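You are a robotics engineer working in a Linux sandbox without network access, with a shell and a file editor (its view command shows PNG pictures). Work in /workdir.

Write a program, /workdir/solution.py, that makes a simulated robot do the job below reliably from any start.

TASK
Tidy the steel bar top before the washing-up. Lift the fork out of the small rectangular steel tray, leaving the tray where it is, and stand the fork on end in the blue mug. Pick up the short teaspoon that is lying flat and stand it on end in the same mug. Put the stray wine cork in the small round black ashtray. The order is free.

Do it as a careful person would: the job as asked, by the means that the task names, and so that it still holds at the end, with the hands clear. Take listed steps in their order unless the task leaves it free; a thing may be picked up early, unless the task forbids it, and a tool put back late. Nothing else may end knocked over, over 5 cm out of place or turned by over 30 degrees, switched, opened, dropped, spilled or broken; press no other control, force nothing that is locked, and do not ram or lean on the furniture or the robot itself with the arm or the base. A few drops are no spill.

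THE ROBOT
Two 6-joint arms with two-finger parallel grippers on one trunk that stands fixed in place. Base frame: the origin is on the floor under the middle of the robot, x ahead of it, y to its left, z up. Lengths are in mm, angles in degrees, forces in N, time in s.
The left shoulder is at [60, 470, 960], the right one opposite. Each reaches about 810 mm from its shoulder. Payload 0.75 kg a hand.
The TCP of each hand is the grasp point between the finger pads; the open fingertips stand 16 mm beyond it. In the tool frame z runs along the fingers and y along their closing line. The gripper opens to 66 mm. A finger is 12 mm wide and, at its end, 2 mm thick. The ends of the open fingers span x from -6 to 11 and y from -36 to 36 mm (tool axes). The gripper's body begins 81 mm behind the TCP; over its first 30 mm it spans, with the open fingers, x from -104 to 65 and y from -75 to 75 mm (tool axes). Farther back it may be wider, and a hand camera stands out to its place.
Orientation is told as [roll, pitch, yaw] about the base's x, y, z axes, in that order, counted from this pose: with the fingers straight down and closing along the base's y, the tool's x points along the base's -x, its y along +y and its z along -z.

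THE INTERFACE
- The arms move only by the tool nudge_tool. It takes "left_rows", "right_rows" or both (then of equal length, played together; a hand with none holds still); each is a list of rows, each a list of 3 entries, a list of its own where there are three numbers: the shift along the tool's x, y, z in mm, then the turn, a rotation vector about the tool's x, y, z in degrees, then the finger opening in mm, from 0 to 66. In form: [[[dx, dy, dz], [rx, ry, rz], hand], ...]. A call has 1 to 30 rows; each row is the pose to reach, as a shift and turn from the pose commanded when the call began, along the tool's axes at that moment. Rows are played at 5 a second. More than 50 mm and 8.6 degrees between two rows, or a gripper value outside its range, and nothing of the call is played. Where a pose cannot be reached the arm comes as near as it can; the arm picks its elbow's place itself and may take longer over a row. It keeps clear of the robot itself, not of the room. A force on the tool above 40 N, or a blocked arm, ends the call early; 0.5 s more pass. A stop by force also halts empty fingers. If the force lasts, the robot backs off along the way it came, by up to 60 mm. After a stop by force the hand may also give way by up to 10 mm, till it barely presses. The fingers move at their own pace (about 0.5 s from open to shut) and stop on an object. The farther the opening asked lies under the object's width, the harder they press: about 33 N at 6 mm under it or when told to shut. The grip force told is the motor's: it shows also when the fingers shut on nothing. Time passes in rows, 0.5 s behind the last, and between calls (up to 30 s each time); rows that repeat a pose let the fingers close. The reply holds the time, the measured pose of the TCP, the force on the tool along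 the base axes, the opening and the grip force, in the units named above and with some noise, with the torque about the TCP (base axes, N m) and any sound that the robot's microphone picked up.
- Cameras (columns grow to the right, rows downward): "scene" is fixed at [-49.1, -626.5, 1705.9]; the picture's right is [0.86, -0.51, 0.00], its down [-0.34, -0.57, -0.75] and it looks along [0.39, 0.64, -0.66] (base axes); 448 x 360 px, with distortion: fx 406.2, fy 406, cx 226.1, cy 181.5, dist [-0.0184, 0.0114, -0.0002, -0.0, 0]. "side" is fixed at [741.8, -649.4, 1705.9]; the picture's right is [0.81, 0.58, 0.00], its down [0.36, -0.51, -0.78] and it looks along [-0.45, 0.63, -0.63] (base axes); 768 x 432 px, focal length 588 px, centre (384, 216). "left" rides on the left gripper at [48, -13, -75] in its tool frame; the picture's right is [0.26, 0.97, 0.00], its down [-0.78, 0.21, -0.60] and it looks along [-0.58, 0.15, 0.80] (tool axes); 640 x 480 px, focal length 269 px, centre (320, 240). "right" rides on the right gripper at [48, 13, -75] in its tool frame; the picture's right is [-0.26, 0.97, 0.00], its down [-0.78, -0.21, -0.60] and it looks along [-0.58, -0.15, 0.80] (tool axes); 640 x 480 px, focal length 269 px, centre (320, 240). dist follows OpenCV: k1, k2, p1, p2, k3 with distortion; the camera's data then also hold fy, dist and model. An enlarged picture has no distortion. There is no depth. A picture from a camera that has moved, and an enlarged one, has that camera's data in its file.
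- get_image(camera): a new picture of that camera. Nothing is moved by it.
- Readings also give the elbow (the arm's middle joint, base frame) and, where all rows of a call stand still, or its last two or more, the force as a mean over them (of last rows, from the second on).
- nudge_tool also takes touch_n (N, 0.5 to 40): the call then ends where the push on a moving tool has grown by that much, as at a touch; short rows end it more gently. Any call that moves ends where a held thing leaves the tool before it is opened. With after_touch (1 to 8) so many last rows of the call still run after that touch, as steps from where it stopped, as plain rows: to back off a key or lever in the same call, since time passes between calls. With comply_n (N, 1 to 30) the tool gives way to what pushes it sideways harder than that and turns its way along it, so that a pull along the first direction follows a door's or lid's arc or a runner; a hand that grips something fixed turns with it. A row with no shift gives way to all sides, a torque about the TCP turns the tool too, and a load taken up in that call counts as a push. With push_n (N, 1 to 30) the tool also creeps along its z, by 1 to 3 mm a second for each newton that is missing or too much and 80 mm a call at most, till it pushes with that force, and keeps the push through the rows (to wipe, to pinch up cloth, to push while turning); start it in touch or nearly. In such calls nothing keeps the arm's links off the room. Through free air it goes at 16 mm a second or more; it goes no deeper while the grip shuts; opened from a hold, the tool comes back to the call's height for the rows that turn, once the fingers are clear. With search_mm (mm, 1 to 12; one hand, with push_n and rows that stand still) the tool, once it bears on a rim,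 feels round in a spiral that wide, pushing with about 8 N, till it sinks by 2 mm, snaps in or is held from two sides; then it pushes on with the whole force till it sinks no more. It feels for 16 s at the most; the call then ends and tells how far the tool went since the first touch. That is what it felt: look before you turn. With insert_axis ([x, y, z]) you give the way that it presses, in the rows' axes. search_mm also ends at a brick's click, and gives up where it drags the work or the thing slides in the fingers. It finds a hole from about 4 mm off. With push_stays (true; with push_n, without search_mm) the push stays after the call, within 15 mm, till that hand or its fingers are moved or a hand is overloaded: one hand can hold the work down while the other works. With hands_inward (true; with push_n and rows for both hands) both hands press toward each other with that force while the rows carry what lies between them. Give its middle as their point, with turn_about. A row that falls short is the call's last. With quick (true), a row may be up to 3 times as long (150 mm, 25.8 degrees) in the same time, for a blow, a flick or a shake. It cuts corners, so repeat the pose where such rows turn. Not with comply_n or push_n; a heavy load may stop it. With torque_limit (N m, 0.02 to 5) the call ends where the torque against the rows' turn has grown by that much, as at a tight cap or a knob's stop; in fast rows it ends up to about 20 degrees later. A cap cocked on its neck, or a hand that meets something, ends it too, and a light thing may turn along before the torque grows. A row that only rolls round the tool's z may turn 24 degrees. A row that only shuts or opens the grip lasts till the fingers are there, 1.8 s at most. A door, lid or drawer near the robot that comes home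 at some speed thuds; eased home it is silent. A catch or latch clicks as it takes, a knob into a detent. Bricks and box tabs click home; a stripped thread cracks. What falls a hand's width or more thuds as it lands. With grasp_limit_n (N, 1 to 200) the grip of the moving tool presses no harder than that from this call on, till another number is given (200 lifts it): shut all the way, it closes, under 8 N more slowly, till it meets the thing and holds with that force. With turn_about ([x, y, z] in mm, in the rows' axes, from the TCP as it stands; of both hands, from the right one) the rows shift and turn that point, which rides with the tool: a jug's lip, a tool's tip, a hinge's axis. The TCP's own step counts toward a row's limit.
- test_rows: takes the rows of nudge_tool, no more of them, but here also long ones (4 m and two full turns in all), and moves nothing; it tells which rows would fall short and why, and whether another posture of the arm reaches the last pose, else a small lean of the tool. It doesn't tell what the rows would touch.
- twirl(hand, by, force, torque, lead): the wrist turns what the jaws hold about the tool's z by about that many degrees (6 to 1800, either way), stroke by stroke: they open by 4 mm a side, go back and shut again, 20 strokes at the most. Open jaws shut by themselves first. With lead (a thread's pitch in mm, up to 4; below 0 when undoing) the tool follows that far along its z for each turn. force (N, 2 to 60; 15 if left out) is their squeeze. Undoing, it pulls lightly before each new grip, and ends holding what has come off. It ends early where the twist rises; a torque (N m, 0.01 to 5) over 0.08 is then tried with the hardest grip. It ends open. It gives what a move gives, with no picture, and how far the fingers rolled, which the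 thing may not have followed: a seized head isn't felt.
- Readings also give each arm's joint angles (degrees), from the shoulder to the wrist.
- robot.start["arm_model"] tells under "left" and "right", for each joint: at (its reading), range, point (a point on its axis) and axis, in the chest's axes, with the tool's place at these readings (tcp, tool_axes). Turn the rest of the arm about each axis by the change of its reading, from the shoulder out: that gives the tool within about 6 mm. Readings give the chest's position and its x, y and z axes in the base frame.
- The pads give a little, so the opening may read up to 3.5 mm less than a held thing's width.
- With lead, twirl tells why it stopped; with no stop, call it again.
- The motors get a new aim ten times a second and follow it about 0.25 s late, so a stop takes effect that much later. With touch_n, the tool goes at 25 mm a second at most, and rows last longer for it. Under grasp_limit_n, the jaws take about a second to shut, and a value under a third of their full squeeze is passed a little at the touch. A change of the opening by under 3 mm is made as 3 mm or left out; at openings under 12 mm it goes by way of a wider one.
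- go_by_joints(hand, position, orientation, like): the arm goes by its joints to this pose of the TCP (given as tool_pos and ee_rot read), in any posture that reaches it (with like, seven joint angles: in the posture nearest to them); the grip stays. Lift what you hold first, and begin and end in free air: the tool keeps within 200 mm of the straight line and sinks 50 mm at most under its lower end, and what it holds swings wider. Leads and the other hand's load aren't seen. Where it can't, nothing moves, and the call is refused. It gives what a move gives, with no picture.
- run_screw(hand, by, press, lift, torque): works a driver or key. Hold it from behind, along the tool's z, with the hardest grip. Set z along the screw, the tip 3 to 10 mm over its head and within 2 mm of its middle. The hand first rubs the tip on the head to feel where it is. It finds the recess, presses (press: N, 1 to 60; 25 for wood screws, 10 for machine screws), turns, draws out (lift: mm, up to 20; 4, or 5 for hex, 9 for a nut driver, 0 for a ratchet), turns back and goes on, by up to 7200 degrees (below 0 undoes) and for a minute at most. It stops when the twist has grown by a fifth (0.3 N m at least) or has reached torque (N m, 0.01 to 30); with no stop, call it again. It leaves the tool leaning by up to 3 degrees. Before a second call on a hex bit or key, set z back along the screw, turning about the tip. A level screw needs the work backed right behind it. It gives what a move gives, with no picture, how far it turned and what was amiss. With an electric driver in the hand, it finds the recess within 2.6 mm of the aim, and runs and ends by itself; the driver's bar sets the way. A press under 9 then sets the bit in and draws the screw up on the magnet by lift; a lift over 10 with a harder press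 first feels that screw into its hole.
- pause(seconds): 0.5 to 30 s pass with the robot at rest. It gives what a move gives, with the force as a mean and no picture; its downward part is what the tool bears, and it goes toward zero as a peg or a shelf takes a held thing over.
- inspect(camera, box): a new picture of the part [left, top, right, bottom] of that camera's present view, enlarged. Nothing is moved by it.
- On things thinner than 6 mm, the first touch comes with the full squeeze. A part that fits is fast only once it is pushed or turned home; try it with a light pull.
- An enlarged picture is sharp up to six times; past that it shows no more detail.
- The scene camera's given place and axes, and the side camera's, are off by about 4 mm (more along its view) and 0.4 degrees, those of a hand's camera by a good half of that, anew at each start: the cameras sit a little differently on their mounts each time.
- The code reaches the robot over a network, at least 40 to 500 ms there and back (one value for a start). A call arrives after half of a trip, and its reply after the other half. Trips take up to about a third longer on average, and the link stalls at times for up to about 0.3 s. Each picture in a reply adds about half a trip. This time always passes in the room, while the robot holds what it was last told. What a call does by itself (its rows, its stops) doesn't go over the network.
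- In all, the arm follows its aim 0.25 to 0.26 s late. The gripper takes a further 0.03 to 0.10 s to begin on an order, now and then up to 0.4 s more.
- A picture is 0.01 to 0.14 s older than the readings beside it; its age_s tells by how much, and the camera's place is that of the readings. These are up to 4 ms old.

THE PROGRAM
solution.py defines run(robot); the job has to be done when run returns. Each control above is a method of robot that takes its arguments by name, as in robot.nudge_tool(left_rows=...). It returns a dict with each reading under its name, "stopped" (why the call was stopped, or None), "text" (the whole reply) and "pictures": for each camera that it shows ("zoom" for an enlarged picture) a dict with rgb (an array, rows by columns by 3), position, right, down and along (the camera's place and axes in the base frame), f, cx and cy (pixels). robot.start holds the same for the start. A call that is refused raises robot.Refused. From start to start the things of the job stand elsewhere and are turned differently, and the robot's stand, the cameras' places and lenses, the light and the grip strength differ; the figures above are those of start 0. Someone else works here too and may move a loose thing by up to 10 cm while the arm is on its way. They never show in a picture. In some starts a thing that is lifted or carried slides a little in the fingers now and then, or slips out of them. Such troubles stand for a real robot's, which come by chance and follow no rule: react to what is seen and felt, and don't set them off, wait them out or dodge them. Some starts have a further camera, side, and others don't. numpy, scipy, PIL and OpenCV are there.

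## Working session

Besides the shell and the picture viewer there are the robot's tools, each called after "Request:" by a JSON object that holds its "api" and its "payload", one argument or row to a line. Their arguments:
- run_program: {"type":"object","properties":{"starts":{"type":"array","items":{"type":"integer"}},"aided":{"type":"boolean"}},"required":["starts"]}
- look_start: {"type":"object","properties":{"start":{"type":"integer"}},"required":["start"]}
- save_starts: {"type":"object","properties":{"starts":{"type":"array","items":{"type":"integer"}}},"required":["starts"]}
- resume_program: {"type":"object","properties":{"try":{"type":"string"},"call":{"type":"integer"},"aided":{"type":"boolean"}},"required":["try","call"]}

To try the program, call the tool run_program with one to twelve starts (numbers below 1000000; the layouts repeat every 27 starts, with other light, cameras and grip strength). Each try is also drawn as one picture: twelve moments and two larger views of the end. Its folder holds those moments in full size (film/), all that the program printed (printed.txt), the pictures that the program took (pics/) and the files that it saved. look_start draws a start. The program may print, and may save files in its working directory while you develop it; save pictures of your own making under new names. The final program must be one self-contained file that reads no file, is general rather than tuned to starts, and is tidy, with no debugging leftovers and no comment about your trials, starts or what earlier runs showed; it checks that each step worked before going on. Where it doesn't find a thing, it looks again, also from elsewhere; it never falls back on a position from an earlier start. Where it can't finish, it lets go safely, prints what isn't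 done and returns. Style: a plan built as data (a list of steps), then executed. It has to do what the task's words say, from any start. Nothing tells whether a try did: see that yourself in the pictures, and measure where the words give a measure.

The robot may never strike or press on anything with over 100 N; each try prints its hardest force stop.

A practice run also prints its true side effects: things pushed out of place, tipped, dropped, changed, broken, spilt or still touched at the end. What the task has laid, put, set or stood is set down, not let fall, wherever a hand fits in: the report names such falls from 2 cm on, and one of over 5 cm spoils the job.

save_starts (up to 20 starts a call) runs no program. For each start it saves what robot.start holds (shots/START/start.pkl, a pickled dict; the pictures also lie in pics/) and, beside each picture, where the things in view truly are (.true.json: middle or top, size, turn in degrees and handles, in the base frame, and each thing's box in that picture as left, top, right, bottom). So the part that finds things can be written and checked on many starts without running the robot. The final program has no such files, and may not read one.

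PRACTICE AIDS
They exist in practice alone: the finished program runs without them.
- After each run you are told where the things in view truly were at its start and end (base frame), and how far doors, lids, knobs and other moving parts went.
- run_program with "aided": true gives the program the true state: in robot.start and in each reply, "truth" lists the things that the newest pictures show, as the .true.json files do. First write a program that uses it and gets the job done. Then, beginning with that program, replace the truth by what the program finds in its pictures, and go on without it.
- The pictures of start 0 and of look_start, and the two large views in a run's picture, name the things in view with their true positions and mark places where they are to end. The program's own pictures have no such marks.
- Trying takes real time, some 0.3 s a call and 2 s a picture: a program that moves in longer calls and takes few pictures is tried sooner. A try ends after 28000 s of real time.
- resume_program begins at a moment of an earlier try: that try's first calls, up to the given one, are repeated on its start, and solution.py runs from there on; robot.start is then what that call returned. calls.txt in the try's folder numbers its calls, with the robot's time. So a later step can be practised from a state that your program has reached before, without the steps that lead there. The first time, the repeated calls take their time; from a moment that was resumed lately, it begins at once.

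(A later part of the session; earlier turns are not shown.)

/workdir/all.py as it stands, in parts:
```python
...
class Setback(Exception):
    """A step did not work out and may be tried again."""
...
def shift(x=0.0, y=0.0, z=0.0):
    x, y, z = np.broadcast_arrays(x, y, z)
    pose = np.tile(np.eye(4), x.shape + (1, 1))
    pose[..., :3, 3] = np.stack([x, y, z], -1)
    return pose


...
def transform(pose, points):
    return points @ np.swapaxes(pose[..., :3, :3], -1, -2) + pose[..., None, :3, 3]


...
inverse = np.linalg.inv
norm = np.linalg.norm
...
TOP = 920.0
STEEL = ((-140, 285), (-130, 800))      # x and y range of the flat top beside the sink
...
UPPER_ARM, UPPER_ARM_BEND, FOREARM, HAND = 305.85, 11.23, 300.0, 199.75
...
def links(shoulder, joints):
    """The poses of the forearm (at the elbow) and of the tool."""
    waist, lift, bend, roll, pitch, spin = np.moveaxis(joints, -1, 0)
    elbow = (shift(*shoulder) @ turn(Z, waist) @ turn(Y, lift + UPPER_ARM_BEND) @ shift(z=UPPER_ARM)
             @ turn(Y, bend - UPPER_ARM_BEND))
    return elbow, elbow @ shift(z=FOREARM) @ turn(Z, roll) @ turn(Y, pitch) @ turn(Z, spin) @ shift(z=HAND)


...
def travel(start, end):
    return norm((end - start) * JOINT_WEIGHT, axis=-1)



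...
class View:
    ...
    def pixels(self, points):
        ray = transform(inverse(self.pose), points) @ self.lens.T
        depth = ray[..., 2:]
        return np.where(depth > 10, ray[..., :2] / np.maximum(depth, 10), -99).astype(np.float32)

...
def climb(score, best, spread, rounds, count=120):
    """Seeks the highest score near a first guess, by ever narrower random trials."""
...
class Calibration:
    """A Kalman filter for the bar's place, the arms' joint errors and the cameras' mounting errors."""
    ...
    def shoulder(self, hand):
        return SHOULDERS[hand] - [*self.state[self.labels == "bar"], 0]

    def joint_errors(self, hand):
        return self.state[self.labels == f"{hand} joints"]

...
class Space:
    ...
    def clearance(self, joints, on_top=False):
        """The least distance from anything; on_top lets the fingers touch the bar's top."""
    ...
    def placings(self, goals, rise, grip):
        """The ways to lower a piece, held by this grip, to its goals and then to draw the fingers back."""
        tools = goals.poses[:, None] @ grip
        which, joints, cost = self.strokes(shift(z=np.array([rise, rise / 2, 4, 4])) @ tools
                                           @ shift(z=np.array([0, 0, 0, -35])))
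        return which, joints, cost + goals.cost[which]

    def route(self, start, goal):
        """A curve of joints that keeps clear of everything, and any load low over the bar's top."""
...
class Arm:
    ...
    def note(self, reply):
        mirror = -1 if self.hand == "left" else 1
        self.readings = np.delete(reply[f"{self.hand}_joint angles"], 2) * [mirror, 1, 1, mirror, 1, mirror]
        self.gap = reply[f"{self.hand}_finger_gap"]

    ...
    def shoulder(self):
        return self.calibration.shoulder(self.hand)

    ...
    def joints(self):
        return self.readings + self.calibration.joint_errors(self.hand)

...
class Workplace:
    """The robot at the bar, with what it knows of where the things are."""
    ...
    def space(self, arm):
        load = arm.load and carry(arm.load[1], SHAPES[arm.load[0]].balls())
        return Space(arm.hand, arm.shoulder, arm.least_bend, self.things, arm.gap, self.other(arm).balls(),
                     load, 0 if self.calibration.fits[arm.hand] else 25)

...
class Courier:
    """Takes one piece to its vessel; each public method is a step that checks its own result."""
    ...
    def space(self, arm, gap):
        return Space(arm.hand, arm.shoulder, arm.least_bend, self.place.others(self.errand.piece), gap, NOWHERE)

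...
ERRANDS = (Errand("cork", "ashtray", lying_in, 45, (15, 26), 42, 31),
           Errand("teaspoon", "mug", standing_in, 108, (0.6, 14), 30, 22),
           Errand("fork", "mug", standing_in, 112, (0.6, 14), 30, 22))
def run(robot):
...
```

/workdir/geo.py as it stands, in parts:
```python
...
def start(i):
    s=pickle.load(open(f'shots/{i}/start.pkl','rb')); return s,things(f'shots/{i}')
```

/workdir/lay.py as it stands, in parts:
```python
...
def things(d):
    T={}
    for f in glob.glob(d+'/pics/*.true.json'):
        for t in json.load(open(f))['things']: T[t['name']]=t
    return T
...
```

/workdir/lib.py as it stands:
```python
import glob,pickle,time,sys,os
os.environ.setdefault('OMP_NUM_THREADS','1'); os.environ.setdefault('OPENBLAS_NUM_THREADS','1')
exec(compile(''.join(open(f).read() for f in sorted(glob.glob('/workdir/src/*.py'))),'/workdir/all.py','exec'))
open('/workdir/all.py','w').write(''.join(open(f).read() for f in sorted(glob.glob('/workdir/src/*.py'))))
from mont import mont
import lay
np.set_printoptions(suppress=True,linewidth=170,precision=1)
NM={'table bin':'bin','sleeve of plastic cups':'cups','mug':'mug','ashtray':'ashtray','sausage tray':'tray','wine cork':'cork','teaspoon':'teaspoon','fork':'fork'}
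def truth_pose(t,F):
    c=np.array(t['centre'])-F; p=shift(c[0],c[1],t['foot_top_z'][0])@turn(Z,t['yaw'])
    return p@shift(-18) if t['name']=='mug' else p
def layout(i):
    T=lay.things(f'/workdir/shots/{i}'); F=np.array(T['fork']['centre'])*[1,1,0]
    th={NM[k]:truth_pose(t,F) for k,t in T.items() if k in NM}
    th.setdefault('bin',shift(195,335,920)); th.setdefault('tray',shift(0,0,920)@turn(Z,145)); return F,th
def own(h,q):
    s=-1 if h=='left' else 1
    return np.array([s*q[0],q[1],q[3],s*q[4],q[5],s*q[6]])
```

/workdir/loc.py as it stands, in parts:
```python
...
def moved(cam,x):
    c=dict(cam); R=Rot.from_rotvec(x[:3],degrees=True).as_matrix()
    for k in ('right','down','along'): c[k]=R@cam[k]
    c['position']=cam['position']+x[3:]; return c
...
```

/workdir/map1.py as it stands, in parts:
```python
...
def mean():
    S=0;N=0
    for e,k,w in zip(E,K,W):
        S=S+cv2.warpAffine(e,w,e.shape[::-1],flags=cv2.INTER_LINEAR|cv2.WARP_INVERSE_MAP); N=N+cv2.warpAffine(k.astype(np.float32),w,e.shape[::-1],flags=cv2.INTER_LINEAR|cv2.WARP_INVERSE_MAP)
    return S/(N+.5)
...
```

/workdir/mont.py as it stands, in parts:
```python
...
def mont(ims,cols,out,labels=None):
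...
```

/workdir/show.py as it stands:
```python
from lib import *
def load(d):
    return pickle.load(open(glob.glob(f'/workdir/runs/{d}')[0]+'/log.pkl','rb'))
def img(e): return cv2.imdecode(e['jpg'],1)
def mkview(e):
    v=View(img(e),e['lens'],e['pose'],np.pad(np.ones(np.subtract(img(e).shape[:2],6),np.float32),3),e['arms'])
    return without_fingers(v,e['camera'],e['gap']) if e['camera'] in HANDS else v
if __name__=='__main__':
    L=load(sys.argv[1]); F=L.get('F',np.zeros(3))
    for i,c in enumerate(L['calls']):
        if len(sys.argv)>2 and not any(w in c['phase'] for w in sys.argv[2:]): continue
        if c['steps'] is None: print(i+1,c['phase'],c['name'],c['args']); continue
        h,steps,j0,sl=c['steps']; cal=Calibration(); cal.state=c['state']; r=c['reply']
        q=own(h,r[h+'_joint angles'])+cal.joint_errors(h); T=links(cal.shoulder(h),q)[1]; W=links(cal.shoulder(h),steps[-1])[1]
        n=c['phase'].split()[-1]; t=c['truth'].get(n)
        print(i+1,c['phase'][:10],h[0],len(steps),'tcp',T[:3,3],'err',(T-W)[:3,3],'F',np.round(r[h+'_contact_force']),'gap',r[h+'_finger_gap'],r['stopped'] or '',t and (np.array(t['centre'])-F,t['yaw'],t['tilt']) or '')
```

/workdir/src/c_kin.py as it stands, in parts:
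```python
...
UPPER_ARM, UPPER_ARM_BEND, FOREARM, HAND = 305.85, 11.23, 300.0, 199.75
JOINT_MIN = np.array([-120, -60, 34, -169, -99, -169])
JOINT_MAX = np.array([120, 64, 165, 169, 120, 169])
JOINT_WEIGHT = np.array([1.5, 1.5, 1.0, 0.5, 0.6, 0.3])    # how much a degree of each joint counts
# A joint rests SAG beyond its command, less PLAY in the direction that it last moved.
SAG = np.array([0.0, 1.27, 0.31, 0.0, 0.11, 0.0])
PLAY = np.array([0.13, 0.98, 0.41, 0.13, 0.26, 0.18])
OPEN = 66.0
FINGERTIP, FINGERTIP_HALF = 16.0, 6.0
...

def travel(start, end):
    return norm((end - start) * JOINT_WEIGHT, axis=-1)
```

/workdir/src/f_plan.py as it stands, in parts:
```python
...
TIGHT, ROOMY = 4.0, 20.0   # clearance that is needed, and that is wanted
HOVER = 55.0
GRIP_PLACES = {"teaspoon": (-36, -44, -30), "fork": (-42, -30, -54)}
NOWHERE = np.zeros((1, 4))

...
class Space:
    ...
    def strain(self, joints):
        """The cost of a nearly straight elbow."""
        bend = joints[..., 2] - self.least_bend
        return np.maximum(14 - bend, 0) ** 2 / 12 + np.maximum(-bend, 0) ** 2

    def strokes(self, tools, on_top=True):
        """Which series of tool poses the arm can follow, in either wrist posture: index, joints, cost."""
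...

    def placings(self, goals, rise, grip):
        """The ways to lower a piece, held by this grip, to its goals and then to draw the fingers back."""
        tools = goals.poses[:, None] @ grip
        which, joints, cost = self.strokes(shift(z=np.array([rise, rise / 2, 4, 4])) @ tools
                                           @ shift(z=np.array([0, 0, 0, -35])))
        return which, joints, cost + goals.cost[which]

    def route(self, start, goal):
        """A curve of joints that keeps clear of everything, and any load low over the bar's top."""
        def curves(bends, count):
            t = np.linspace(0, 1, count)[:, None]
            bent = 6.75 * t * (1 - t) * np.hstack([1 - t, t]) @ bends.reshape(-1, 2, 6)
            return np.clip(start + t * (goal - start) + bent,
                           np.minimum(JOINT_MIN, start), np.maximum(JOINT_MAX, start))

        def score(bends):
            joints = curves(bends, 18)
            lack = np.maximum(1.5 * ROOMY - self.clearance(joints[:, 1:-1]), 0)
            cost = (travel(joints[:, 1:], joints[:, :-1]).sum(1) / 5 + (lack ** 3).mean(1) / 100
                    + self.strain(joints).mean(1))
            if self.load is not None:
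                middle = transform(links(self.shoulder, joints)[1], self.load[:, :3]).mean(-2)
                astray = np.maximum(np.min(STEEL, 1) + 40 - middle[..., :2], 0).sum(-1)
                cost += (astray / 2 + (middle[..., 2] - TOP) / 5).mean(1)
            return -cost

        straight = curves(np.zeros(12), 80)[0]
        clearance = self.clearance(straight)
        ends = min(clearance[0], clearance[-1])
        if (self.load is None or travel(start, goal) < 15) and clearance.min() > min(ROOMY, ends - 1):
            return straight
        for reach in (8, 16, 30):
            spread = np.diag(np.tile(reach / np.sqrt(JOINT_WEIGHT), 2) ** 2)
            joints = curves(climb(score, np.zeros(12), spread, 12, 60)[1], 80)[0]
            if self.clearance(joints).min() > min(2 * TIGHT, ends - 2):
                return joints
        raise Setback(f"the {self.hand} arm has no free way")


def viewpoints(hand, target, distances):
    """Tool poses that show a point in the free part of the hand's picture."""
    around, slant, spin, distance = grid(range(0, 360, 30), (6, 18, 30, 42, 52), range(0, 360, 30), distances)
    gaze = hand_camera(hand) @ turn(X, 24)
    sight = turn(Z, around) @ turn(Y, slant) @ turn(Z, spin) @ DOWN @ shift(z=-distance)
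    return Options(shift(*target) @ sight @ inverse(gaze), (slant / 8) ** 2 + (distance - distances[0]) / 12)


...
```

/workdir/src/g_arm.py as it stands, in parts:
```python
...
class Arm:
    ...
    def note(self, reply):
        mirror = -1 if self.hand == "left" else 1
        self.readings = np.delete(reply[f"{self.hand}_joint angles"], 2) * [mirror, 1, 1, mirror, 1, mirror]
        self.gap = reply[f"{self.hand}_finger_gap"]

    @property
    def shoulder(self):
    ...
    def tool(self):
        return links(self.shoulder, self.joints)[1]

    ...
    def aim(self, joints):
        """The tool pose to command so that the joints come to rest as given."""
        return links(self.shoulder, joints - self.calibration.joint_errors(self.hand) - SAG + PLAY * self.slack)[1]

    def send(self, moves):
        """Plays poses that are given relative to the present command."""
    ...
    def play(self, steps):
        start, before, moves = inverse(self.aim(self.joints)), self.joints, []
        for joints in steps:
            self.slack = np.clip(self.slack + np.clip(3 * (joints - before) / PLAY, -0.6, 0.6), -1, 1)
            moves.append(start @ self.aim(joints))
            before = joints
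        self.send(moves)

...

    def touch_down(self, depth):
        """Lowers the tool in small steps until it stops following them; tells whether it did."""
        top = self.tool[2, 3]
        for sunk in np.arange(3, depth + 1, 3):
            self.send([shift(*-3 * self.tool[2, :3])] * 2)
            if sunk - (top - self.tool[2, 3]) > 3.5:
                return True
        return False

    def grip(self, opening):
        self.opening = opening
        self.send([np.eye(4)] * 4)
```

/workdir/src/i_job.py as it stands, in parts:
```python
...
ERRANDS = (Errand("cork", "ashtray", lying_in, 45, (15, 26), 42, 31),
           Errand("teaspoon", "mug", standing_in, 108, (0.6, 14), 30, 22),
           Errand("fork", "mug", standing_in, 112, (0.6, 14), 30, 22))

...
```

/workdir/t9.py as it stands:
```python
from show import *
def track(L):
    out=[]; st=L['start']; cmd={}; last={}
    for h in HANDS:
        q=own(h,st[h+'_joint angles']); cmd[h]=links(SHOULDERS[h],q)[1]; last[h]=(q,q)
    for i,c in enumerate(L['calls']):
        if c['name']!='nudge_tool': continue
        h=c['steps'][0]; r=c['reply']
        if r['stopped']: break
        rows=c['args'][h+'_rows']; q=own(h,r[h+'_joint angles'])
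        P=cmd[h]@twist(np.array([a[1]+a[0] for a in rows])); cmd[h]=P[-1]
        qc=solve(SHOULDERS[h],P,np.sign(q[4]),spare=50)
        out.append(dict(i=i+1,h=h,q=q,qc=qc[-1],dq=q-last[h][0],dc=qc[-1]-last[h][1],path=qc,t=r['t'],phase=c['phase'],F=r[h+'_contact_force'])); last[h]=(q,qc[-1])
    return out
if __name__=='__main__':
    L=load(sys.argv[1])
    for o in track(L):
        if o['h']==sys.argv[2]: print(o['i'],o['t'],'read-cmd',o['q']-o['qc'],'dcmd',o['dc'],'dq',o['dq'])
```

```bash
cd /workdir && python show.py 009_start12 "lower teaspoon" "release teaspoon" | grep -v "inspect\|get_im" | cut -c1-190; python show.py 009_start13 "lower teaspoon" "release teaspoon" | grep -v "inspect\|get_im"| cut -c1-190;  python show.py 009_start10 "take fork" "approach teaspoon"| grep -v "inspect\|get_im"| cut -c1-190; for s in 11 13; do python show.py 009_start$s "approach cork"| cut -c1-150; done;  python show.py 009_start9 "approach teaspoon"| cut -c1-150
```

```text
144 lower teas r 8 tcp [ 192.2  114.  1095.8] err [ 1.5 -1.1  3. ] F [3. 3. 6.] gap 7.3  (array([ 197.,  110., 1053.]), 161.0, 82)
145 lower teas r 8 tcp [ 190.2  115.9 1044.6] err [-0.5  0.8  1.3] F [1. 2. 7.] gap 7.3  (array([ 194.,  112., 1003.]), 160.0, 82)
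146 lower teas r 1 tcp [ 190.   115.8 1044.7] err [-0.2 -0.1  0.1] F [2. 1. 8.] gap 7.3  (array([ 194.,  112., 1003.]), 158.0, 82)
147 lower teas r 1 tcp [ 190.   115.9 1044.3] err [-0.   0.1 -0.4] F [-2. -2.  8.] gap 7.3  (array([ 194.,  113., 1003.]), 158.0, 82)
151 release te r 1 tcp [ 189.8  116.3 1040.7] err [-0.2  0.4 -3.6] F [2. 4. 8.] gap 22.4  (array([210., 108., 990.]), 161.0, 69)
152 release te r 6 tcp [ 159.4  124.  1035.7] err [ 3.2 -0.5  0.2] F [15. 16. -1.] gap 22.4  (array([176., 115., 994.]), 152.0, 74)
153 release te r 6 tcp [ 158.5  125.  1054.6] err [ -0.9   1.  -11. ] F [ 5.  6. -8.] gap 65.9  (array([199., 106., 984.]), 155.0, 57)
80 lower teas r 8 tcp [ 108.7  171.5 1084.4] err [-0.1  1.6 -0.2] F [1. 3. 5.] gap 7.2  (array([ 107.,  168., 1043.]), 173.0, 73)
81 lower teas r 8 tcp [ 109.3  169.9 1038.4] err [0.4 0.  3.2] F [2. 5. 8.] gap 7.2  (array([108., 165., 997.]), 175.0, 74)
82 lower teas r 1 tcp [ 109.3  170.  1038.7] err [0.1 0.1 0.3] F [3. 8. 8.] gap 7.2  (array([108., 165., 997.]), 174.0, 74)
83 lower teas r 1 tcp [ 109.4  170.1 1039. ] err [0.1 0.1 0.3] F [-2.  0.  9.] gap 7.2  (array([108., 166., 997.]), 173.0, 74)
87 release te r 1 tcp [ 110.2  169.7 1037.9] err [ 0.8 -0.4 -1.2] F [-0.  2.  9.] gap 21.6  (array([119., 164., 989.]), 169.0, 66)
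88 release te r 6 tcp [  77.   174.  1032.7] err [ 1.  -1.6 -9.4] F [12. 19. -2.] gap 22.1  (array([107., 175., 989.]), 179.0, 65)
89 release te r 6 tcp [  77.   176.5 1060.2] err [ 0.   2.4 -2.5] F [ 1. -1. -8.] gap 66.0  (array([106., 176., 989.]), 179.0, 65)
55 approach t l 24 tcp [ -40.3  284.  1063. ] err [ 0.6 -0.5  2. ] F [-10.  12.  -5.] gap 65.9  (array([-45., 177., 927.]), 166.0, 0)
56 approach t l 23 tcp [ -66.3  218.  1049.3] err [-0.7  0.6 -0.6] F [-14.  17.  -8.] gap 65.9  (array([-45., 177., 927.]), 166.0, 0)
60 approach t l 23 tcp [-43.7 178.5 980. ] err [-0.4  0.2 -3.4] F [-2.  6.  1.] gap 65.9  (array([  0., 259., 927.]), 154.0, 13)
83 approach t l 12 tcp [ -82.7  413.  1056.8] err [0.5 0.8 3.5] F [ 14. -10.   6.] gap 65.9  (array([-71., 374., 927.]), -91.0, 0)
87 approach t l 7 tcp [-68.6 422.4 988.6] err [-0.4  1.9 -2.6] F [-1.  1.  3.] gap 65.9  (array([-71., 374., 927.]), -91.0, 0)
134 take fork r 6 tcp [ 50.4  -0.2 965.7] err [-0.5  0.2  0.3] F [-1.  0.  4.] gap 30.0  (array([  0.,   0., 935.]), 178.0, 0)
135 take fork r 6 tcp [ 55.7  -1.1 948.8] err [ 1.3 -0.6  1.1] F [4. 4. 6.] gap 30.0  (array([  0.,   0., 935.]), 178.0, 0)
136 take fork r 1 tcp [ 55.3  -1.3 942.7] err [-0.4 -0.2 -6.1] F [ 9.  6. 10.] gap 30.0  (array([  0.,   0., 935.]), 178.0, 0)
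137 take fork r 1 tcp [ 55.3  -1.3 942.2] err [-0.  -0.  -0.5] F [ 8.  6. 13.] gap 30.2  (array([  0.,   0., 935.]), 178.0, 0)
138 take fork r 1 tcp [ 56.   -0.8 942.7] err [0.8 0.6 0.5] F [ 8.  7. 16.] gap 30.2  (array([  1.,   0., 935.]), 178.0, 0)
139 take fork r 1 tcp [ 56.6  -0.4 942.2] err [ 0.5  0.4 -0.4] F [11. 10. 20.] gap 30.5  (array([  1.,   0., 935.]), 178.0, 0)
140 take fork r 1 tcp [ 57.9  -2.6 942.7] err [ 1.4 -2.2  0.5] F [ 0. -0. 12.] gap 9.7  (array([  3.,  -3., 935.]), 177.0, 0)
141 take fork r 8 tcp [ 49.   -0.9 984.3] err [ -0.6   1.6 -12.8] F [ -0.  -1. -10.] gap 9.7  (array([ -7.,  -2., 974.]), 178.0, 2)
20 approach c r 5 tcp [-124.4 -241.  1184.7] err [ 1.7  1.2 -2.4] F [ -8.  -2. -12.] gap 66.0  (array([  4., 422., 931.]), -16.0, 0)
21 approach c l 18 tcp [ -66.   567.1 1127.1] err [ 2.6 -0.2 -3.8] F [-11.   6.  -8.] gap 66.0  (array([  4., 422., 931.]), -16.0, 0)
22 approach c l 17 tcp [ -37.7  414.8 1053.2] err [-0.3 -2.  -0.1] F [-10.  10.  -5.] gap 66.0  (array([  4., 422., 931.]), -16.0, 0)
23 approach cork get_image {'camera': 'left'}
24 approach cork inspect {'camera': 'scene', 'box': [97, 162, 232, 271]}
25 approach cork inspect {'camera': 'side', 'box': [374, 188, 528, 275]}
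26 approach c l 8 tcp [ -9.8 429.9 989.1] err [-0.6  2.2 -1.1] F [-6.  5. -2.] gap 66.0  (array([-53., 475., 931.]), -21.0, 13)
27 approach cork get_image {'camera': 'left'}
28 approach cork inspect {'camera': 'scene', 'box': [97, 162, 232, 271]}
29 approach cork inspect {'camera': 'side', 'box': [374, 188, 528, 275]}
20 approach c r 5 tcp [-119.4 -241.2 1182.5] err [ 4.2  0.9 -4.7] F [0. 1. 7.] gap 66.0  (array([  9., 361., 931.]), -176.0, 0)
21 approach c l 16 tcp [ -87.7  533.3 1163.6] err [ 3.3 -0.8 -3.3] F [-11.   7. -11.] gap 66.0  (array([  9., 361., 931.]), -176.0, 0)
22 approach c l 15 tcp [  -9.   358.2 1056. ] err [ 1.2  0.5 -3.1] F [-16.  16. -10.] gap 66.0  (array([  9., 361., 931.]), -176.0, 0)
23 approach cork get_image {'camera': 'left'}
24 approach cork inspect {'camera': 'scene', 'box': [235, 199, 346, 287]}
25 approach cork inspect {'camera': 'side', 'box': [203, 207, 448, 345]}
26 approach c l 16 tcp [  -3.6  358.5 1021.4] err [ 0.9 -0.3  0.5] F [ 17. -19.   7.] gap 66.0  (array([  9., 361., 931.]), -176.0, 0)
27 approach c l 15 tcp [ -5.9 361.9 989.2] err [-1.1  0.7 -0.9] F [ 16. -17.   4.] gap 66.0  (array([-32., 330., 931.]), -169.0, 19)
28 approach cork get_image {'camera': 'left'}
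29 approach cork inspect {'camera': 'scene', 'box': [235, 199, 346, 287]}
30 approach cork inspect {'camera': 'side', 'box': [203, 207, 448, 345]}
56 approach t l 16 tcp [-175.5  748.4 1191.3] err [-4.  -0.2  4.2] F [10.  0.  9.] gap 65.7  (array([-66., 163., 927.]), 8.0, 0)
57 approach t r 18 tcp [ -73.7  -41.6 1134.8] err [ 1.9 -0.4 -0.7] F [-12.  -7.  -9.] gap 66.0  (array([-66., 163., 927.]), 8.0, 0)
58 approach t r 17 tcp [ -88.9  152.6 1052.6] err [ 0.7 -0.3 -2.4] F [-11. -13.  -5.] gap 66.0  (array([-66., 163., 927.]), 8.0, 0)
59 approach teaspoon get_image {'camera': 'right'}
60 approach teaspoon inspect {'camera': 'scene', 'box': [125, 189, 278, 312]}
61 approach teaspoon inspect {'camera': 'side', 'box': [230, 229, 417, 335]}
62 approach t r 6 tcp [-108.8  157.2  992. ] err [-1.2 -1.   1. ] F [2. 1. 5.] gap 66.0  (array([  8., 175., 927.]), 8.0, 0)
63 approach teaspoon get_image {'camera': 'right'}
64 approach teaspoon inspect {'camera': 'scene', 'box': [125, 189, 278, 312]}
65 approach teaspoon inspect {'camera': 'side', 'box': [230, 229, 417, 335]}
```

```bash
cd /workdir && grep -n "push_n\|touch_n\|grasp_limit" exp*.py | head; python - <<'EOF'
from show import *
for d,n in (('008_start2','cork'),('008_start5','cork'),('008_start8','cork'),('009_start10','teaspoon'),('009_start11','cork'),('009_start13','cork'),('009_start9','teaspoon')):
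    L=load(d); p0=None; out=[]
    for i,c in enumerate(L['calls']):
        t=c['truth'].get(n)
        if not t: continue
        p=np.array(t['centre']); p0=p if p0 is None else p0; r=c['reply']
        if 'left_tool_pos' in r: out.append((i+1,r['t'],int(norm(r['left_tool_pos']-p0)),int(norm(r['right_tool_pos']-p0)),int(norm(p-p0)),t['yaw']))
        if norm(p-p0)>20 and len(out)>2 and out[-2][4]>20: break
    print(d,n,min(min(o[2:4]) for o in out[:-3]),out[-5:])
EOF
```

```text
008_start2 cork 182 [(12, 24.6, 307, 532, 0, -156.0), (14, 33.1, 182, 532, 0, -156.0), (15, 39.4, 116, 532, 0, -156.0), (17, 43.2, 60, 532, 58, -155.0), (19, 45.9, 63, 532, 60, -155.0)]
008_start5 cork 241 [(12, 25.7, 283, 608, 0, 122.0), (14, 33.2, 241, 608, 0, 122.0), (15, 38.5, 113, 608, 0, 122.0), (17, 43.7, 57, 609, 70, 117.0), (19, 46.8, 80, 609, 70, 117.0)]
008_start8 cork 195 [(12, 27.9, 292, 645, 0, 150.0), (14, 31.5, 293, 643, 0, 150.0), (15, 34.1, 117, 644, 0, 150.0), (17, 37.8, 64, 644, 74, 150.0), (19, 41.2, 80, 644, 88, 150.0)]
009_start10 teaspoon 159 [(51, 86.4, 237, 561, 0, 166.0), (55, 97.3, 170, 562, 0, 166.0), (56, 102.6, 127, 562, 0, 166.0), (60, 112.8, 50, 562, 93, 154.0), (64, 116.8, 101, 562, 93, 154.0)]
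009_start11 cork 251 [(20, 42.9, 398, 719, 0, -16.0), (21, 48.2, 251, 719, 0, -16.0), (22, 52.5, 126, 719, 0, -16.0), (26, 58.2, 59, 719, 77, -21.0), (30, 63.1, 93, 719, 77, -21.0)]
009_start13 cork 123 [(21, 49.3, 301, 667, 0, -176.0), (22, 53.2, 123, 667, 0, -176.0), (26, 60.0, 89, 667, 0, -176.0), (27, 63.9, 59, 667, 51, -169.0), (31, 68.0, 65, 667, 51, -169.0)]
009_start9 teaspoon 129 [(56, 101.6, 645, 450, 0, 8.0), (57, 106.1, 645, 289, 0, 8.0), (58, 110.3, 645, 122, 0, 8.0), (62, 114.5, 645, 73, 74, 8.0), (66, 119.0, 645, 48, 87, 8.0)]
```

```bash
cd /workdir && cat > t18.py <<'EOF'
from t9 import *
D=[]
for n,d in enumerate(sorted(glob.glob('runs/00[689]*'))):
    L=load(d[5:])
    for o in track(L):
        c=L['calls'][o['i']-1]
        if len(o['path'])<5 or np.isnan(o['path']).any() or 'release' in o['phase'] or 'recover' in o['phase']: continue
        p=o['path']; run=np.zeros(6)
        for j in range(6):   # signed length of the last one-way run
            dd=np.diff(p[:,j]); dd=dd[abs(dd)>1e-3]
            if len(dd)==0: continue
            s=np.sign(dd[-1]); k=len(dd)
            while k>0 and np.sign(dd[k-1])==s: k-=1
            run[j]=dd[k:].sum()
        el,T=links(np.zeros(3),o['q']); u=np.array([np.cos(np.radians(o['q'][0])),np.sin(np.radians(o['q'][0])),0])
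        w=T[:3,3]-HAND*T[:3,2]
        D.append(np.r_[n,o['h']=='left',o['q']-o['qc'],run,el[:3,3]@u,w@u,T[:3,3]@u,o['q']])
D=np.array(D); pickle.dump(D,open('trk.pkl','wb')); print(len(D)); np.set_printoptions(precision=3)
e,run,(re,rw,rt)=D[:,2:8],D[:,8:14],D[:,14:17].T/500
for j in range(6):
    m=abs(run[:,j])>(4 if j==1 else 2); s=np.sign(run[m,j]); one=np.ones(m.sum())
    feats={'const':[one],'rw':[one,rw[m]],'rw rt':[one,rw[m],rt[m]],'re rw rt':[one,re[m],rw[m],rt[m]]}
    for name,f in feats.items():
        f=np.array(f).T; A=np.c_[f,-s[:,None]*f]; w=np.linalg.lstsq(A,e[m,j],rcond=None)[0]; r=e[m,j]-A@w
        # per start and arm
        g=D[m,0]*2+D[m,1]; r2=r.copy(); ws=[]
        for k in np.unique(g):
            B=np.c_[np.ones((g==k).sum()),-s[g==k]]; v=np.linalg.lstsq(B,r[g==k],rcond=None)[0]; r2[g==k]-=B@v; ws.append(v)
        print(j,m.sum(),name,w,'rms',r.std().round(3),'per-start',r2.std().round(3),np.std(ws,0))
EOF
python t18.py
```

```text
802
0 427 const [-0.048  0.031] rms 0.395 per-start 0.308 [0.215 0.086]
0 427 rw [-0.124  0.106 -0.369  0.513] rms 0.376 per-start 0.277 [0.228 0.1  ]
0 427 rw rt [-0.129  0.093  0.017 -0.375  0.409  0.096] rms 0.376 per-start 0.277 [0.228 0.1  ]
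0 427 re rw rt [-0.612 -0.956  0.955  0.016 -2.519 -4.148  4.093  0.214] rms 0.372 per-start 0.274 [0.227 0.101]
1 434 const [0.696 0.755] rms 0.609 per-start 0.549 [0.216 0.163]
1 434 rw [-0.764  1.965  0.328  0.801] rms 0.309 per-start 0.183 [0.229 0.07 ]
1 434 rw rt [-0.794  1.654  0.302  0.352  0.838 -0.055] rms 0.308 per-start 0.179 [0.229 0.072]
1 434 re rw rt [-0.282  0.928  0.789  0.28  -0.51  -1.608  2.276  0.012] rms 0.307 per-start 0.178 [0.23  0.071]
2 653 const [-0.101  0.334] rms 0.376 per-start 0.329 [0.19  0.083]
2 653 rw [ 0.54  -0.734  0.534 -0.197] rms 0.351 per-start 0.306 [0.179 0.075]
2 653 rw rt [ 0.538 -0.807  0.067  0.533 -0.176 -0.017] rms 0.351 per-start 0.306 [0.179 0.074]
2 653 re rw rt [-2.187 -5.108  3.793  0.247 -1.395 -3.571  3.065  0.103] rms 0.345 per-start 0.302 [0.172 0.072]
3 480 const [0.053 0.173] rms 0.777 per-start 0.662 [0.391 0.14 ]
3 480 rw [ 0.288 -0.285  0.201 -0.031] rms 0.774 per-start 0.664 [0.379 0.142]
3 480 rw rt [ 0.296  0.21  -0.444  0.195 -0.844  0.708] rms 0.768 per-start 0.657 [0.38  0.136]
3 480 re rw rt [ 0.388  0.213  0.074 -0.476 -1.63  -3.505  2.247  0.843] rms 0.767 per-start 0.658 [0.373 0.142]
4 697 const [0.137 0.233] rms 0.265 per-start 0.234 [0.113 0.057]
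4 697 rw [-0.153  0.344  0.19   0.032] rms 0.255 per-start 0.223 [0.116 0.05 ]
4 697 rw rt [-0.152  0.398 -0.05   0.181 -0.151  0.173] rms 0.254 per-start 0.223 [0.116 0.049]
4 697 re rw rt [ 0.059  0.403  0.038 -0.064  0.184 -0.001 -0.158  0.178] rms 0.254 per-start 0.223 [0.116 0.048]
5 523 const [-0.007  0.267] rms 0.697 per-start 0.649 [0.183 0.138]
5 523 rw [-0.1    0.116  0.149  0.146] rms 0.696 per-start 0.648 [0.182 0.137]
5 523 rw rt [-0.128 -0.552  0.612  0.13  -0.834  0.868] rms 0.686 per-start 0.645 [0.176 0.124]
5 523 re rw rt [-2.71  -4.949  3.797  0.825 -0.681 -1.52   0.511  0.944] rms 0.682 per-start 0.643 [0.18  0.121]
```

```bash
cd /workdir && cat >> show.py <<'EOF'
def rebuild(L,n):
    """the Workplace as it was after call n"""
    class R: pass
    R.start=dict(L['start'],pictures=pickle.load(open('/workdir/shots/0/start.pkl','rb'))['pictures'])
    W=Workplace(R); c=L['calls'][n-1]; W.calibration.state=c['state'].copy(); W.calibration.fits=dict.fromkeys(W.calibration.fits,3)
    for k in L['calls'][:n]:
        if 'left_finger_gap' in k['reply']:
            for a in W.arms.values(): a.note(k['reply'])
    for h,a in W.arms.items(): a.load=c['load'][h]
    W.things=dict([v for v in L['views'] if v['call']<=n][-1]['things'])
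    return W
EOF
python - <<'EOF'
from show import *
for d,k,word in (('009_start13',2,'take fork'),('009_start15',2,'take fork'),('009_start16',1,'take teaspoon')):
    L=load(d); n=max(i for i,c in enumerate(L['calls']) if c['phase']==word)+1
    print(d,[ (i+1,c['phase']) for i,c in enumerate(L['calls'])][n:n+4])
    W=rebuild(L,n); c=Courier(W,ERRANDS[k]); c.arm=arm=W.arms['right']
    goals,rise=c.goals(False); which,joints,cost=c.space(arm,22).placings(goals,rise,inverse(arm.load[1]))
    kk=(cost+travel(arm.joints,joints[:,0])/10).argmin(); sp=W.space(arm); g=joints[kk,0]
    print(arm.joints,g,sp.clearance(np.linspace(arm.joints,g,20)))
    print(transform(links(arm.shoulder,np.linspace(arm.joints,g,8))[1],sp.load[[-1],:3])[:,0].T,W.things['mug'][:2,3])
    try: p=sp.route(arm.joints,g); print(sp.clearance(p[::4]))
    except Setback as s: print(s)
EOF
python show.py 009_start10 "release teaspoon" "confirm teasp" recover "carry teasp"| grep -v "inspect\|get_im"| cut -c1-190
```

```text
009_start13 [(111, 'recover fork')]
[28.5 28.6 60.6  4.1 96.4 30.5] [ 32.3  22.3  64.4  63.1  44.6 -67.9] [37.2 37.7 42.6 41.7 40.2 38.7 29.1 25.  26.7 29.9 29.8 28.4 25.  14.3  6.3  1.  -4.3 -6.9  7.8 25.1]
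[[ -84.   -77.   -62.5  -41.5  -14.9   16.2   50.6   86.8]
 [   3.7   14.1   31.4   56.5   87.6  121.   151.8  175.1]
 [ 999.2  995.1  988.7  984.3  985.7  995.9 1015.3 1042.6]] [ 89.  182.4]
the right arm has no free way
009_start15 [(114, 'recover fork')]
[28.7 28.3 61.8  4.2 96.3 31. ] [ 28.9  26.6  57.6  65.8  55.1 -70.8] [33.3 33.6 38.4 44.2 43.9 35.4 21.6 18.3 22.6 27.8 31.8 31.7 30.5 21.  11.5  4.5 -2.8 -8.   6.1 25.1]
[[ -84.3  -76.6  -61.2  -38.7  -10.2   23.3   60.3   99.7]
 [   3.5   10.1   22.8   43.5   71.6  104.   136.3  163.8]
 [ 997.4  996.2  991.2  986.6  986.7  995.1 1013.8 1042.6]] [101.  171.3]
the right arm has no free way
009_start16 [(73, 'approach fork'), (74, 'approach fork'), (75, 'approach fork'), (76, 'approach fork')]
[49.1 36.4 50.3  0.2 93.3 48.5] [ 26.7  38.8  54.4  95.   32.4 -95.9] [38.6 41.1 41.4 41.6 41.8 42.3 42.9 43.7 45.2 47.2 37.8 26.7 18.8 15.4 17.  19.9 19.6 13.9  7.7 29.8]
[[-112.4 -100.4  -75.4  -37.4   14.1   78.7  152.2  226.2]
 [ 160.8  166.1  178.2  197.1  216.7  226.7  216.7  180.9]
 [ 978.   978.7  977.   977.7  985.6 1001.8 1022.3 1040. ]] [227.  182.2]
the right arm has no free way
72 carry teas l 27 tcp [-69.9 408.5 984. ] err [ 0.1 -0.3  2.3] F [-11.  11.  -3.] gap 7.0  (array([-72., 374., 967.]), -90.0, 2)
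78 release te l 1 tcp [-67.6 407.9 941.3] err [ 1.1 -0.6 -0.9] F [ 8. -9. 16.] gap 21.6  (array([-71., 374., 927.]), -91.0, 0)
79 release te l 6 tcp [-69.9 389.1 964.7] err [-1.7 -0.2 -6.2] F [-13.  15.  -4.] gap 21.9  (array([-71., 374., 927.]), -91.0, 0)
80 release te l 6 tcp [-70.4 389.1 993.8] err [-0.5  0.  -0.8] F [-0.  2. -8.] gap 65.9  (array([-71., 374., 927.]), -91.0, 0)
81 recover te l 1 tcp [-70.5 389.1 995.1] err [-0.1  0.   1.3] F [ 1.  0. -8.] gap 65.9  (array([-71., 374., 927.]), -91.0, 0)
82 recover te l 1 tcp [-70.5 389.1 995.1] err [0. 0. 0.] F [ 2. -2. -7.] gap 65.9  (array([-71., 374., 927.]), -91.0, 0)
99 recover te l 1 tcp [ -69.   421.5 1018.9] err [-0.8  0.3 30.4] F [ -0.  -0. -10.] gap 7.0  (array([ -72.,  383., 1007.]), -91.0, 3)
100 recover te l 1 tcp [ -68.5  421.3 1048.5] err [ 0.6 -0.3 29.6] F [ 0.  0. -9.] gap 7.0  (array([ -71.,  382., 1037.]), -91.0, 3)
101 recover te l 1 tcp [ -68.6  421.3 1081. ] err [-0.2  0.  32.5] F [-2.  2. -9.] gap 7.0  (array([ -71.,  382., 1069.]), -91.0, 4)
102 recover te l 1 tcp [ -71.6  421.2 1118.5] err [-2.9 -0.1 37.4] F [ -9.   6. -11.] gap 7.0  (array([ -73.,  382., 1106.]), -91.0, 5)
103 carry teas l 18 tcp [  7.2 270.6 987.7] err [  0.   -2.8 -16.5] F [-14.  14.  -2.] gap 7.0  (array([-21., 247., 965.]), -147.0, 33)
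104 carry teas l 17 tcp [ 101.8  171.5 1142.8] err [0.3 0.4 1.3] F [-14.  19.  -5.] gap 7.0  (array([ 102.,  166., 1101.]), 148.0, 82)
116 release te l 1 tcp [ 101.4  171.8 1033.9] err [-0.3  0.3 -1.4] F [-2.  1. -1.] gap 21.9  (array([117., 158., 990.]), 152.0, 68)
117 release te l 7 tcp [  73.7  188.1 1036.7] err [ 1.4 -0.7 -6.7] F [ 15. -14.  -4.] gap 21.9  (array([115., 157., 990.]), 150.0, 68)
118 release te l 7 tcp [  71.3  187.5 1066.8] err [-2.4 -0.6  0.1] F [ 1.  0. -8.] gap 65.9  (array([115., 157., 990.]), 150.0, 68)
119 confirm te l 25 tcp [  55.9  246.1 1060.5] err [0.4 1.7 1. ] F [  9. -10.  -2.] gap 65.9  (array([115., 157., 990.]), 150.0, 68)
```

```bash
cd /workdir && cat > t10.py <<'EOF'
from show import *
for d in sorted(glob.glob(f'runs/{sys.argv[1]}')):
    L=load(d[5:]); F=L['F']-[2,1.3,0]; out={}; 
    for i,c in enumerate(L['calls']):
        if c['steps'] is None: continue
        h=c['steps'][0]; ld=c['load'][h]; r=c['reply']
        if not ld or ld[0] not in c['truth'] or r[h+'_finger_gap']>(25 if ld[0]=='cork' else 15): continue
        cal=Calibration(); cal.state=c['state']; T=links(cal.shoulder(h),own(h,r[h+'_joint angles'])+cal.joint_errors(h))[1]
        t=c['truth'][ld[0]]; P=T@ld[1]; e=transform(inverse(P),(np.array(t['centre'])-F)[None])[0]-[0,0,{'cork':11,'fork':11,'teaspoon':7}[ld[0]]]
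        out.setdefault(ld[0],[]).append(np.r_[e,t['tilt']-np.degrees(np.arccos(P[2,2])),r[h+'_finger_gap']])
    line=d[5:]
    for k,v in out.items():
        v=np.array(v); keep=[0]+[i for i in range(1,len(v)) if norm(v[i,:3]-v[i-1,:3])>3.5 or i==len(v)-1]
        line+=f' | {k[:4]} '+' '.join(str(v[i].round().astype(int).tolist()).replace(' ','') for i in keep[:4]+keep[4:][-1:])
    print(line)
EOF
python t10.py '00[689]*'
```

```text
006_start0 | cork [2,1,-1,13,20] [3,1,-2,13,20] | fork [-3,2,-5,2,8] [-3,1,0,4,8] [-2,-1,2,4,8]
008_start1 | cork [2,2,0,28,20] [0,0,0,28,20] | teas [1,0,0,1,7] [3,3,1,-1,7] [6,1,2,1,7] [5,0,2,0,7] | fork [-2,-1,-4,0,8] [6,1,-3,-1,8] [6,0,-1,-1,8]
008_start2 | cork [-2,1,-1,27,20] [-1,1,-1,27,20] | teas [0,0,1,1,7] [1,-4,-1,1,7] | fork [-2,0,0,1,8] [-4,-1,2,0,8]
008_start3 | cork [6,5,-8,63,20] [11,1,-11,68,20] [9,3,-1,73,20] [10,2,0,72,20]
008_start4 | cork [1,2,-4,30,20] [2,-1,-3,30,20] | teas [0,-1,-2,3,7] [1,4,-2,-4,7] [6,3,1,0,7] [6,4,2,-1,7] | fork [-2,-1,-2,1,8] [-4,-1,6,0,8] [-5,-4,7,0,8]
008_start5 | cork [3,2,-3,40,20] [1,0,-3,37,20] | teas [-1,0,0,-1,8] [-1,-2,-1,1,8] | fork [-2,0,0,0,8] [-4,-3,-3,3,8] [-6,-3,0,0,8]
008_start6 | cork [6,2,-4,8,20] [7,1,-3,9,20] | teas [-2,-3,-1,5,7] [-1,2,0,0,7] | fork [-1,1,-1,0,8] [-3,0,1,1,8]
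008_start7 | cork [-3,-1,-3,21,21] [4,2,-4,18,20] [4,2,-4,18,20] | teas [1,-2,3,1,7] [0,1,0,0,7] [0,0,2,0,7] | fork [-2,2,-6,0,7] [-1,2,-4,-4,7]
008_start8 | cork [3,-2,2,28,20] [2,0,1,29,20] | teas [-3,1,0,7,7] [-7,1,4,0,7] [-6,2,4,-1,7] | fork [-2,3,2,0,7] [8,28,-43,-4,0]
009_start10 | cork [1,-1,-2,5,20] [0,-2,-3,4,20] | teas [4,-2,-5,2,7] [0,0,-2,3,7] [2,3,1,-1,7] | fork [2,2,-5,1,10] [5,3,-4,2,10] [6,2,0,0,10]
009_start11 | cork [-4,3,-2,10,20] [-3,5,-4,10,20] | teas [1,1,-3,0,8] [9,0,-6,0,8] [10,0,-5,-2,8] | fork [0,0,-3,1,9] [6,-1,-5,-1,9] [6,-1,-2,-2,9]
009_start12 | cork [0,-1,1,3,20] [-1,-2,0,2,20] | teas [0,1,-1,1,7] [0,1,-1,-1,7] | fork [0,0,0,-1,9] [2,3,-3,-1,9] [0,2,1,-6,9]
009_start13 | cork [1,-1,-1,21,20] [1,0,-1,23,21] | teas [0,1,-3,5,7] [5,1,-2,-1,7] [6,3,-2,-1,7] | fork [-1,1,-2,-1,9] [-1,1,-2,-1,9]
009_start14 | cork [-1,4,2,1,20] [-2,-1,-2,3,20] [-2,0,-2,2,20] | teas [2,0,1,1,7] [1,-1,2,7,7] [-3,5,0,1,7] [-4,4,-2,1,7] | fork [-1,0,2,0,9] [-5,1,0,1,9] [-6,1,0,-1,9]
009_start15 | cork [-1,0,-3,2,20] [-2,1,-3,1,20] | teas [-1,-1,0,0,7] [-1,2,-1,0,7] | fork [0,1,-4,0,9] [-1,3,-2,1,9]
009_start16 | cork [0,1,-4,5,20] [2,0,-4,2,20] | teas [1,0,1,3,7] [70,89,10,5,9] | fork [1,1,1,0,9] [-2,2,-2,2,9] [-2,1,-3,2,9]
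009_start17 | cork [1,0,2,2,20] [1,1,2,4,20] | teas [-4,1,-3,0,7] [1,1,2,8,7] [-2,-2,0,1,7] | fork [0,1,-1,1,9] [1,1,0,0,9]
009_start9 | cork [0,0,-3,6,20] [-2,1,-3,10,20] | teas [-1,2,-8,7,7] [4,-4,-6,6,7] [12,0,1,0,7] [12,-2,3,-1,8] | fork [0,0,-5,0,10] [6,-2,-2,1,10] [5,-2,1,-1,10]
```

```bash
cd /workdir && python - <<'EOF'
s=open('src/c_kin.py').read()
i=s.index('# A joint rests SAG'); j=s.index('OPEN = 66.0')
s=s[:i]+s[j:]
s=s.replace('''def travel(start, end):''','''def give(joints):
    """How far each joint rests beyond its command, and how far it trails in the direction that it last moved."""
    reach = norm((links(np.zeros(3), joints)[0] @ shift(z=FOREARM))[:2, 3]) / 500
    return np.array([0, 1.96 * reach - 0.76, 0, 0, 0.14, 0]), np.array([0.13, 0.8 * reach + 0.33, 0.38, 0.17, 0.23, 0.2])


def travel(start, end):''')
open('src/c_kin.py','w').write(s)

s=open('src/g_arm.py').read()
s=s.replace('''        return links(self.shoulder, joints - self.calibration.joint_errors(self.hand) - SAG + PLAY * self.slack)[1]''','''        sag, play = give(joints)
        return links(self.shoulder, joints - self.calibration.joint_errors(self.hand) - sag + play * self.slack)[1]''')
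s=s.replace("3 * (joints - before) / PLAY","3 * (joints - before) / give(joints)[1]")
s=s.replace('''        self.gap = reply[f"{self.hand}_finger_gap"]
''','''        self.gap = reply[f"{self.hand}_finger_gap"]
        self.borne = reply[f"{self.hand}_contact_force"][2]
''')
i=s.index('    def touch_down'); j=s.index('    def grip')
s=s[:i]+'''    def touch_down(self, lowest):
        """Lowers the tool in small steps to a height or until it bears on something, and takes the pressure off."""
        lag = 0.0
        while self.tool[2, 3] > lowest + 1.5 and lag < (3.5 if self.borne > 12 else 11):
            height = self.tool[2, 3]
            self.send([shift(*-3 * self.tool[2, :3])] * 2)
            lag = max(0, lag + 3 - (height - self.tool[2, 3]))
        if lag > 3.5:
            self.send([shift(*lag * self.tool[2, :3])])

'''+s[j:]
open('src/g_arm.py','w').write(s)

s=open('src/f_plan.py').read()
i=s.index('    def placings'); j=s.index('def viewpoints')
s=s[:i]+'''    def placings(self, goals, rise, grip):
        """The ways to lower a piece, held by this grip, to its goals and then to draw the fingers off."""
        up, back = np.transpose([(rise, 0), (rise / 2, 0), (2, 0), WITHDRAWAL[-1]])
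        which, joints, cost = self.strokes(shift(z=up) @ goals.poses[:, None] @ grip @ shift(z=-back))
        return which, joints, cost + goals.cost[which]

    def route(self, start, goal):
        """A curve of joints that keeps clear of everything, and any load low over the bar's top."""
        def curves(bends, count):
            t = np.linspace(0, 1, count)[:, None]
            bent = 6.75 * t * (1 - t) * np.hstack([1 - t, t]) @ bends.reshape(-1, 2, 6)
            return np.clip(start + t * (goal - start) + bent,
                           np.minimum(JOINT_MIN, start), np.maximum(JOINT_MAX, start))

        def score(bends):
            joints = curves(bends, 26)
            clearance = self.clearance(joints[:, 1:-1])
            cost = (travel(joints[:, 1:], joints[:, :-1]).sum(1) / 5 + self.strain(joints).mean(1)
                    + (np.maximum(1.5 * ROOMY - clearance, 0) ** 3).mean(1) / 100
                    + 5 * np.maximum(wanted - clearance, 0).max(1))
            if self.load is not None:
                middle = transform(links(self.shoulder, joints)[1], self.load[:, :3]).mean(-2)
                astray = np.maximum(np.min(STEEL, 1) + 40 - middle[..., :2], 0).sum(-1)
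                cost += (astray / 2 + (middle[..., 2] - TOP) / 5).mean(1)
            return -cost

        straight = curves(np.zeros(12), 80)[0]
        clearance = self.clearance(straight)
        wanted = min(ROOMY, clearance[0] - 1, clearance[-1] - 1)
        if (self.load is None or travel(start, goal) < 15) and clearance.min() > wanted:
            return straight
        for reach in (8, 16, 30):
            spread = np.diag(np.tile(reach / np.sqrt(JOINT_WEIGHT), 2) ** 2)
            joints = curves(climb(score, np.zeros(12), spread, 14, 60)[1], 80)[0]
            if self.clearance(joints).min() > min(2 * TIGHT, wanted - 2):
                return joints
        raise Setback(f"the {self.hand} arm has no free way")


'''+s[j:]
s=s.replace('HOVER = 55.0\n','HOVER = 55.0\nWITHDRAWAL = ((20, 6), (32, 42))     # up and back from where the fingers have let go\n')
open('src/f_plan.py','w').write(s)
EOF
python - <<'EOF'
import os; os.chdir('/workdir')
s=open('src/i_job.py').read().replace("standing_in, 108","standing_in, 122").replace("standing_in, 112","standing_in, 122"); open('src/i_job.py','w').write(s)
from show import *
for d,k,word in (('009_start13',2,'take fork'),('009_start15',2,'take fork'),('009_start16',1,'take teaspoon'),('009_start10',1,'take teaspoon')):
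    L=load(d); n=max(i for i,c in enumerate(L['calls']) if c['phase']==word)+1
    W=rebuild(L,n); c=Courier(W,ERRANDS[k]); c.arm=arm=[a for a in W.arms.values() if a.load][0]
    goals,rise=c.goals(False); which,joints,cost=c.space(arm,22).placings(goals,rise,inverse(arm.load[1]))
    kk=(cost+travel(arm.joints,joints[:,0])/10).argmin(); sp=W.space(arm); g=joints[kk,0]; t0=time.time()
    try: p=sp.route(arm.joints,g); print(sp.clearance(p[::4]),transform(links(arm.shoulder,p[::8])[1],sp.load[:,:3]).mean(1)[:,2]-TOP,time.time()-t0)
    except Setback as s: print(s)
EOF
python - <<'EOF'
from show import *
ims=[];lab=[]
for d in sorted(glob.glob('runs/009*')):
    L=load(d[5:])
    for e in L['views']:
        if e['phase'] in('confirm teaspoon','confirm fork') and e['call']>0:
            v=mkview(e); t=truth_pose(e['truth']['mug'],L['F']-[2,1.3,0]); c=v.pixels(t[None,:3,3]+[0,0,95])[0]; r=130*v.lens[0,0]/norm(v.pose[:3,3]-t[:3,3]-[0,0,95]); k=100/r
            ims.append(cv2.warpAffine(v.rgb[...,::-1],np.array([[k,0,100-k*c[0]],[0,k,100-k*c[1]]]),(200,200))); lab.append(f"{d[14:]}:{e['n']}{e['camera'][:2]}")
mont(ims,9,'v/a.png',lab)
EOF
```

```text
[37.2 27.7 24.3 25.  27.9 28.2 29.4 31.  33.9 38.3 38.8 40.7 43.3 46.1 49.3 58.  51.9 39.9 25.7 20.5] [ 70.5  57.   55.   62.4  77.8  99.5 125.8 154.4 182.8 207.6] 1.1325249671936035
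[33.3 28.2 26.8 27.3 26.  29.3 29.1 29.5 30.8 28.1 29.4 40.3 48.2 54.9 50.3 45.  39.  29.2 21.5 25.5] [ 67.6  58.7  58.   64.8  79.3 101.4 130.1 162.2 192.8 215.2] 1.1345038414001465
[38.6 32.2 28.7 25.6 25.1 26.1 28.6 30.4 34.1 40.1 44.8 52.  54.6 53.4 51.7 49.1 65.9 47.5 36.1 22.5] [ 56.   46.5  45.2  49.3  56.4  64.9  74.8  89.5 116.7 162.5] 1.1477766036987305
[19.6 29.9 29.8 26.1 24.8 25.9 29.2 34.5 41.4 49.4 54.8 53.9 57.  64.1 54.6 45.3 36.1 26.9 22.6 28.9] [ 59.9  46.3  42.6  49.2  65.6  89.8 118.5 147.8 173.3 191.3] 1.1272993087768555
```

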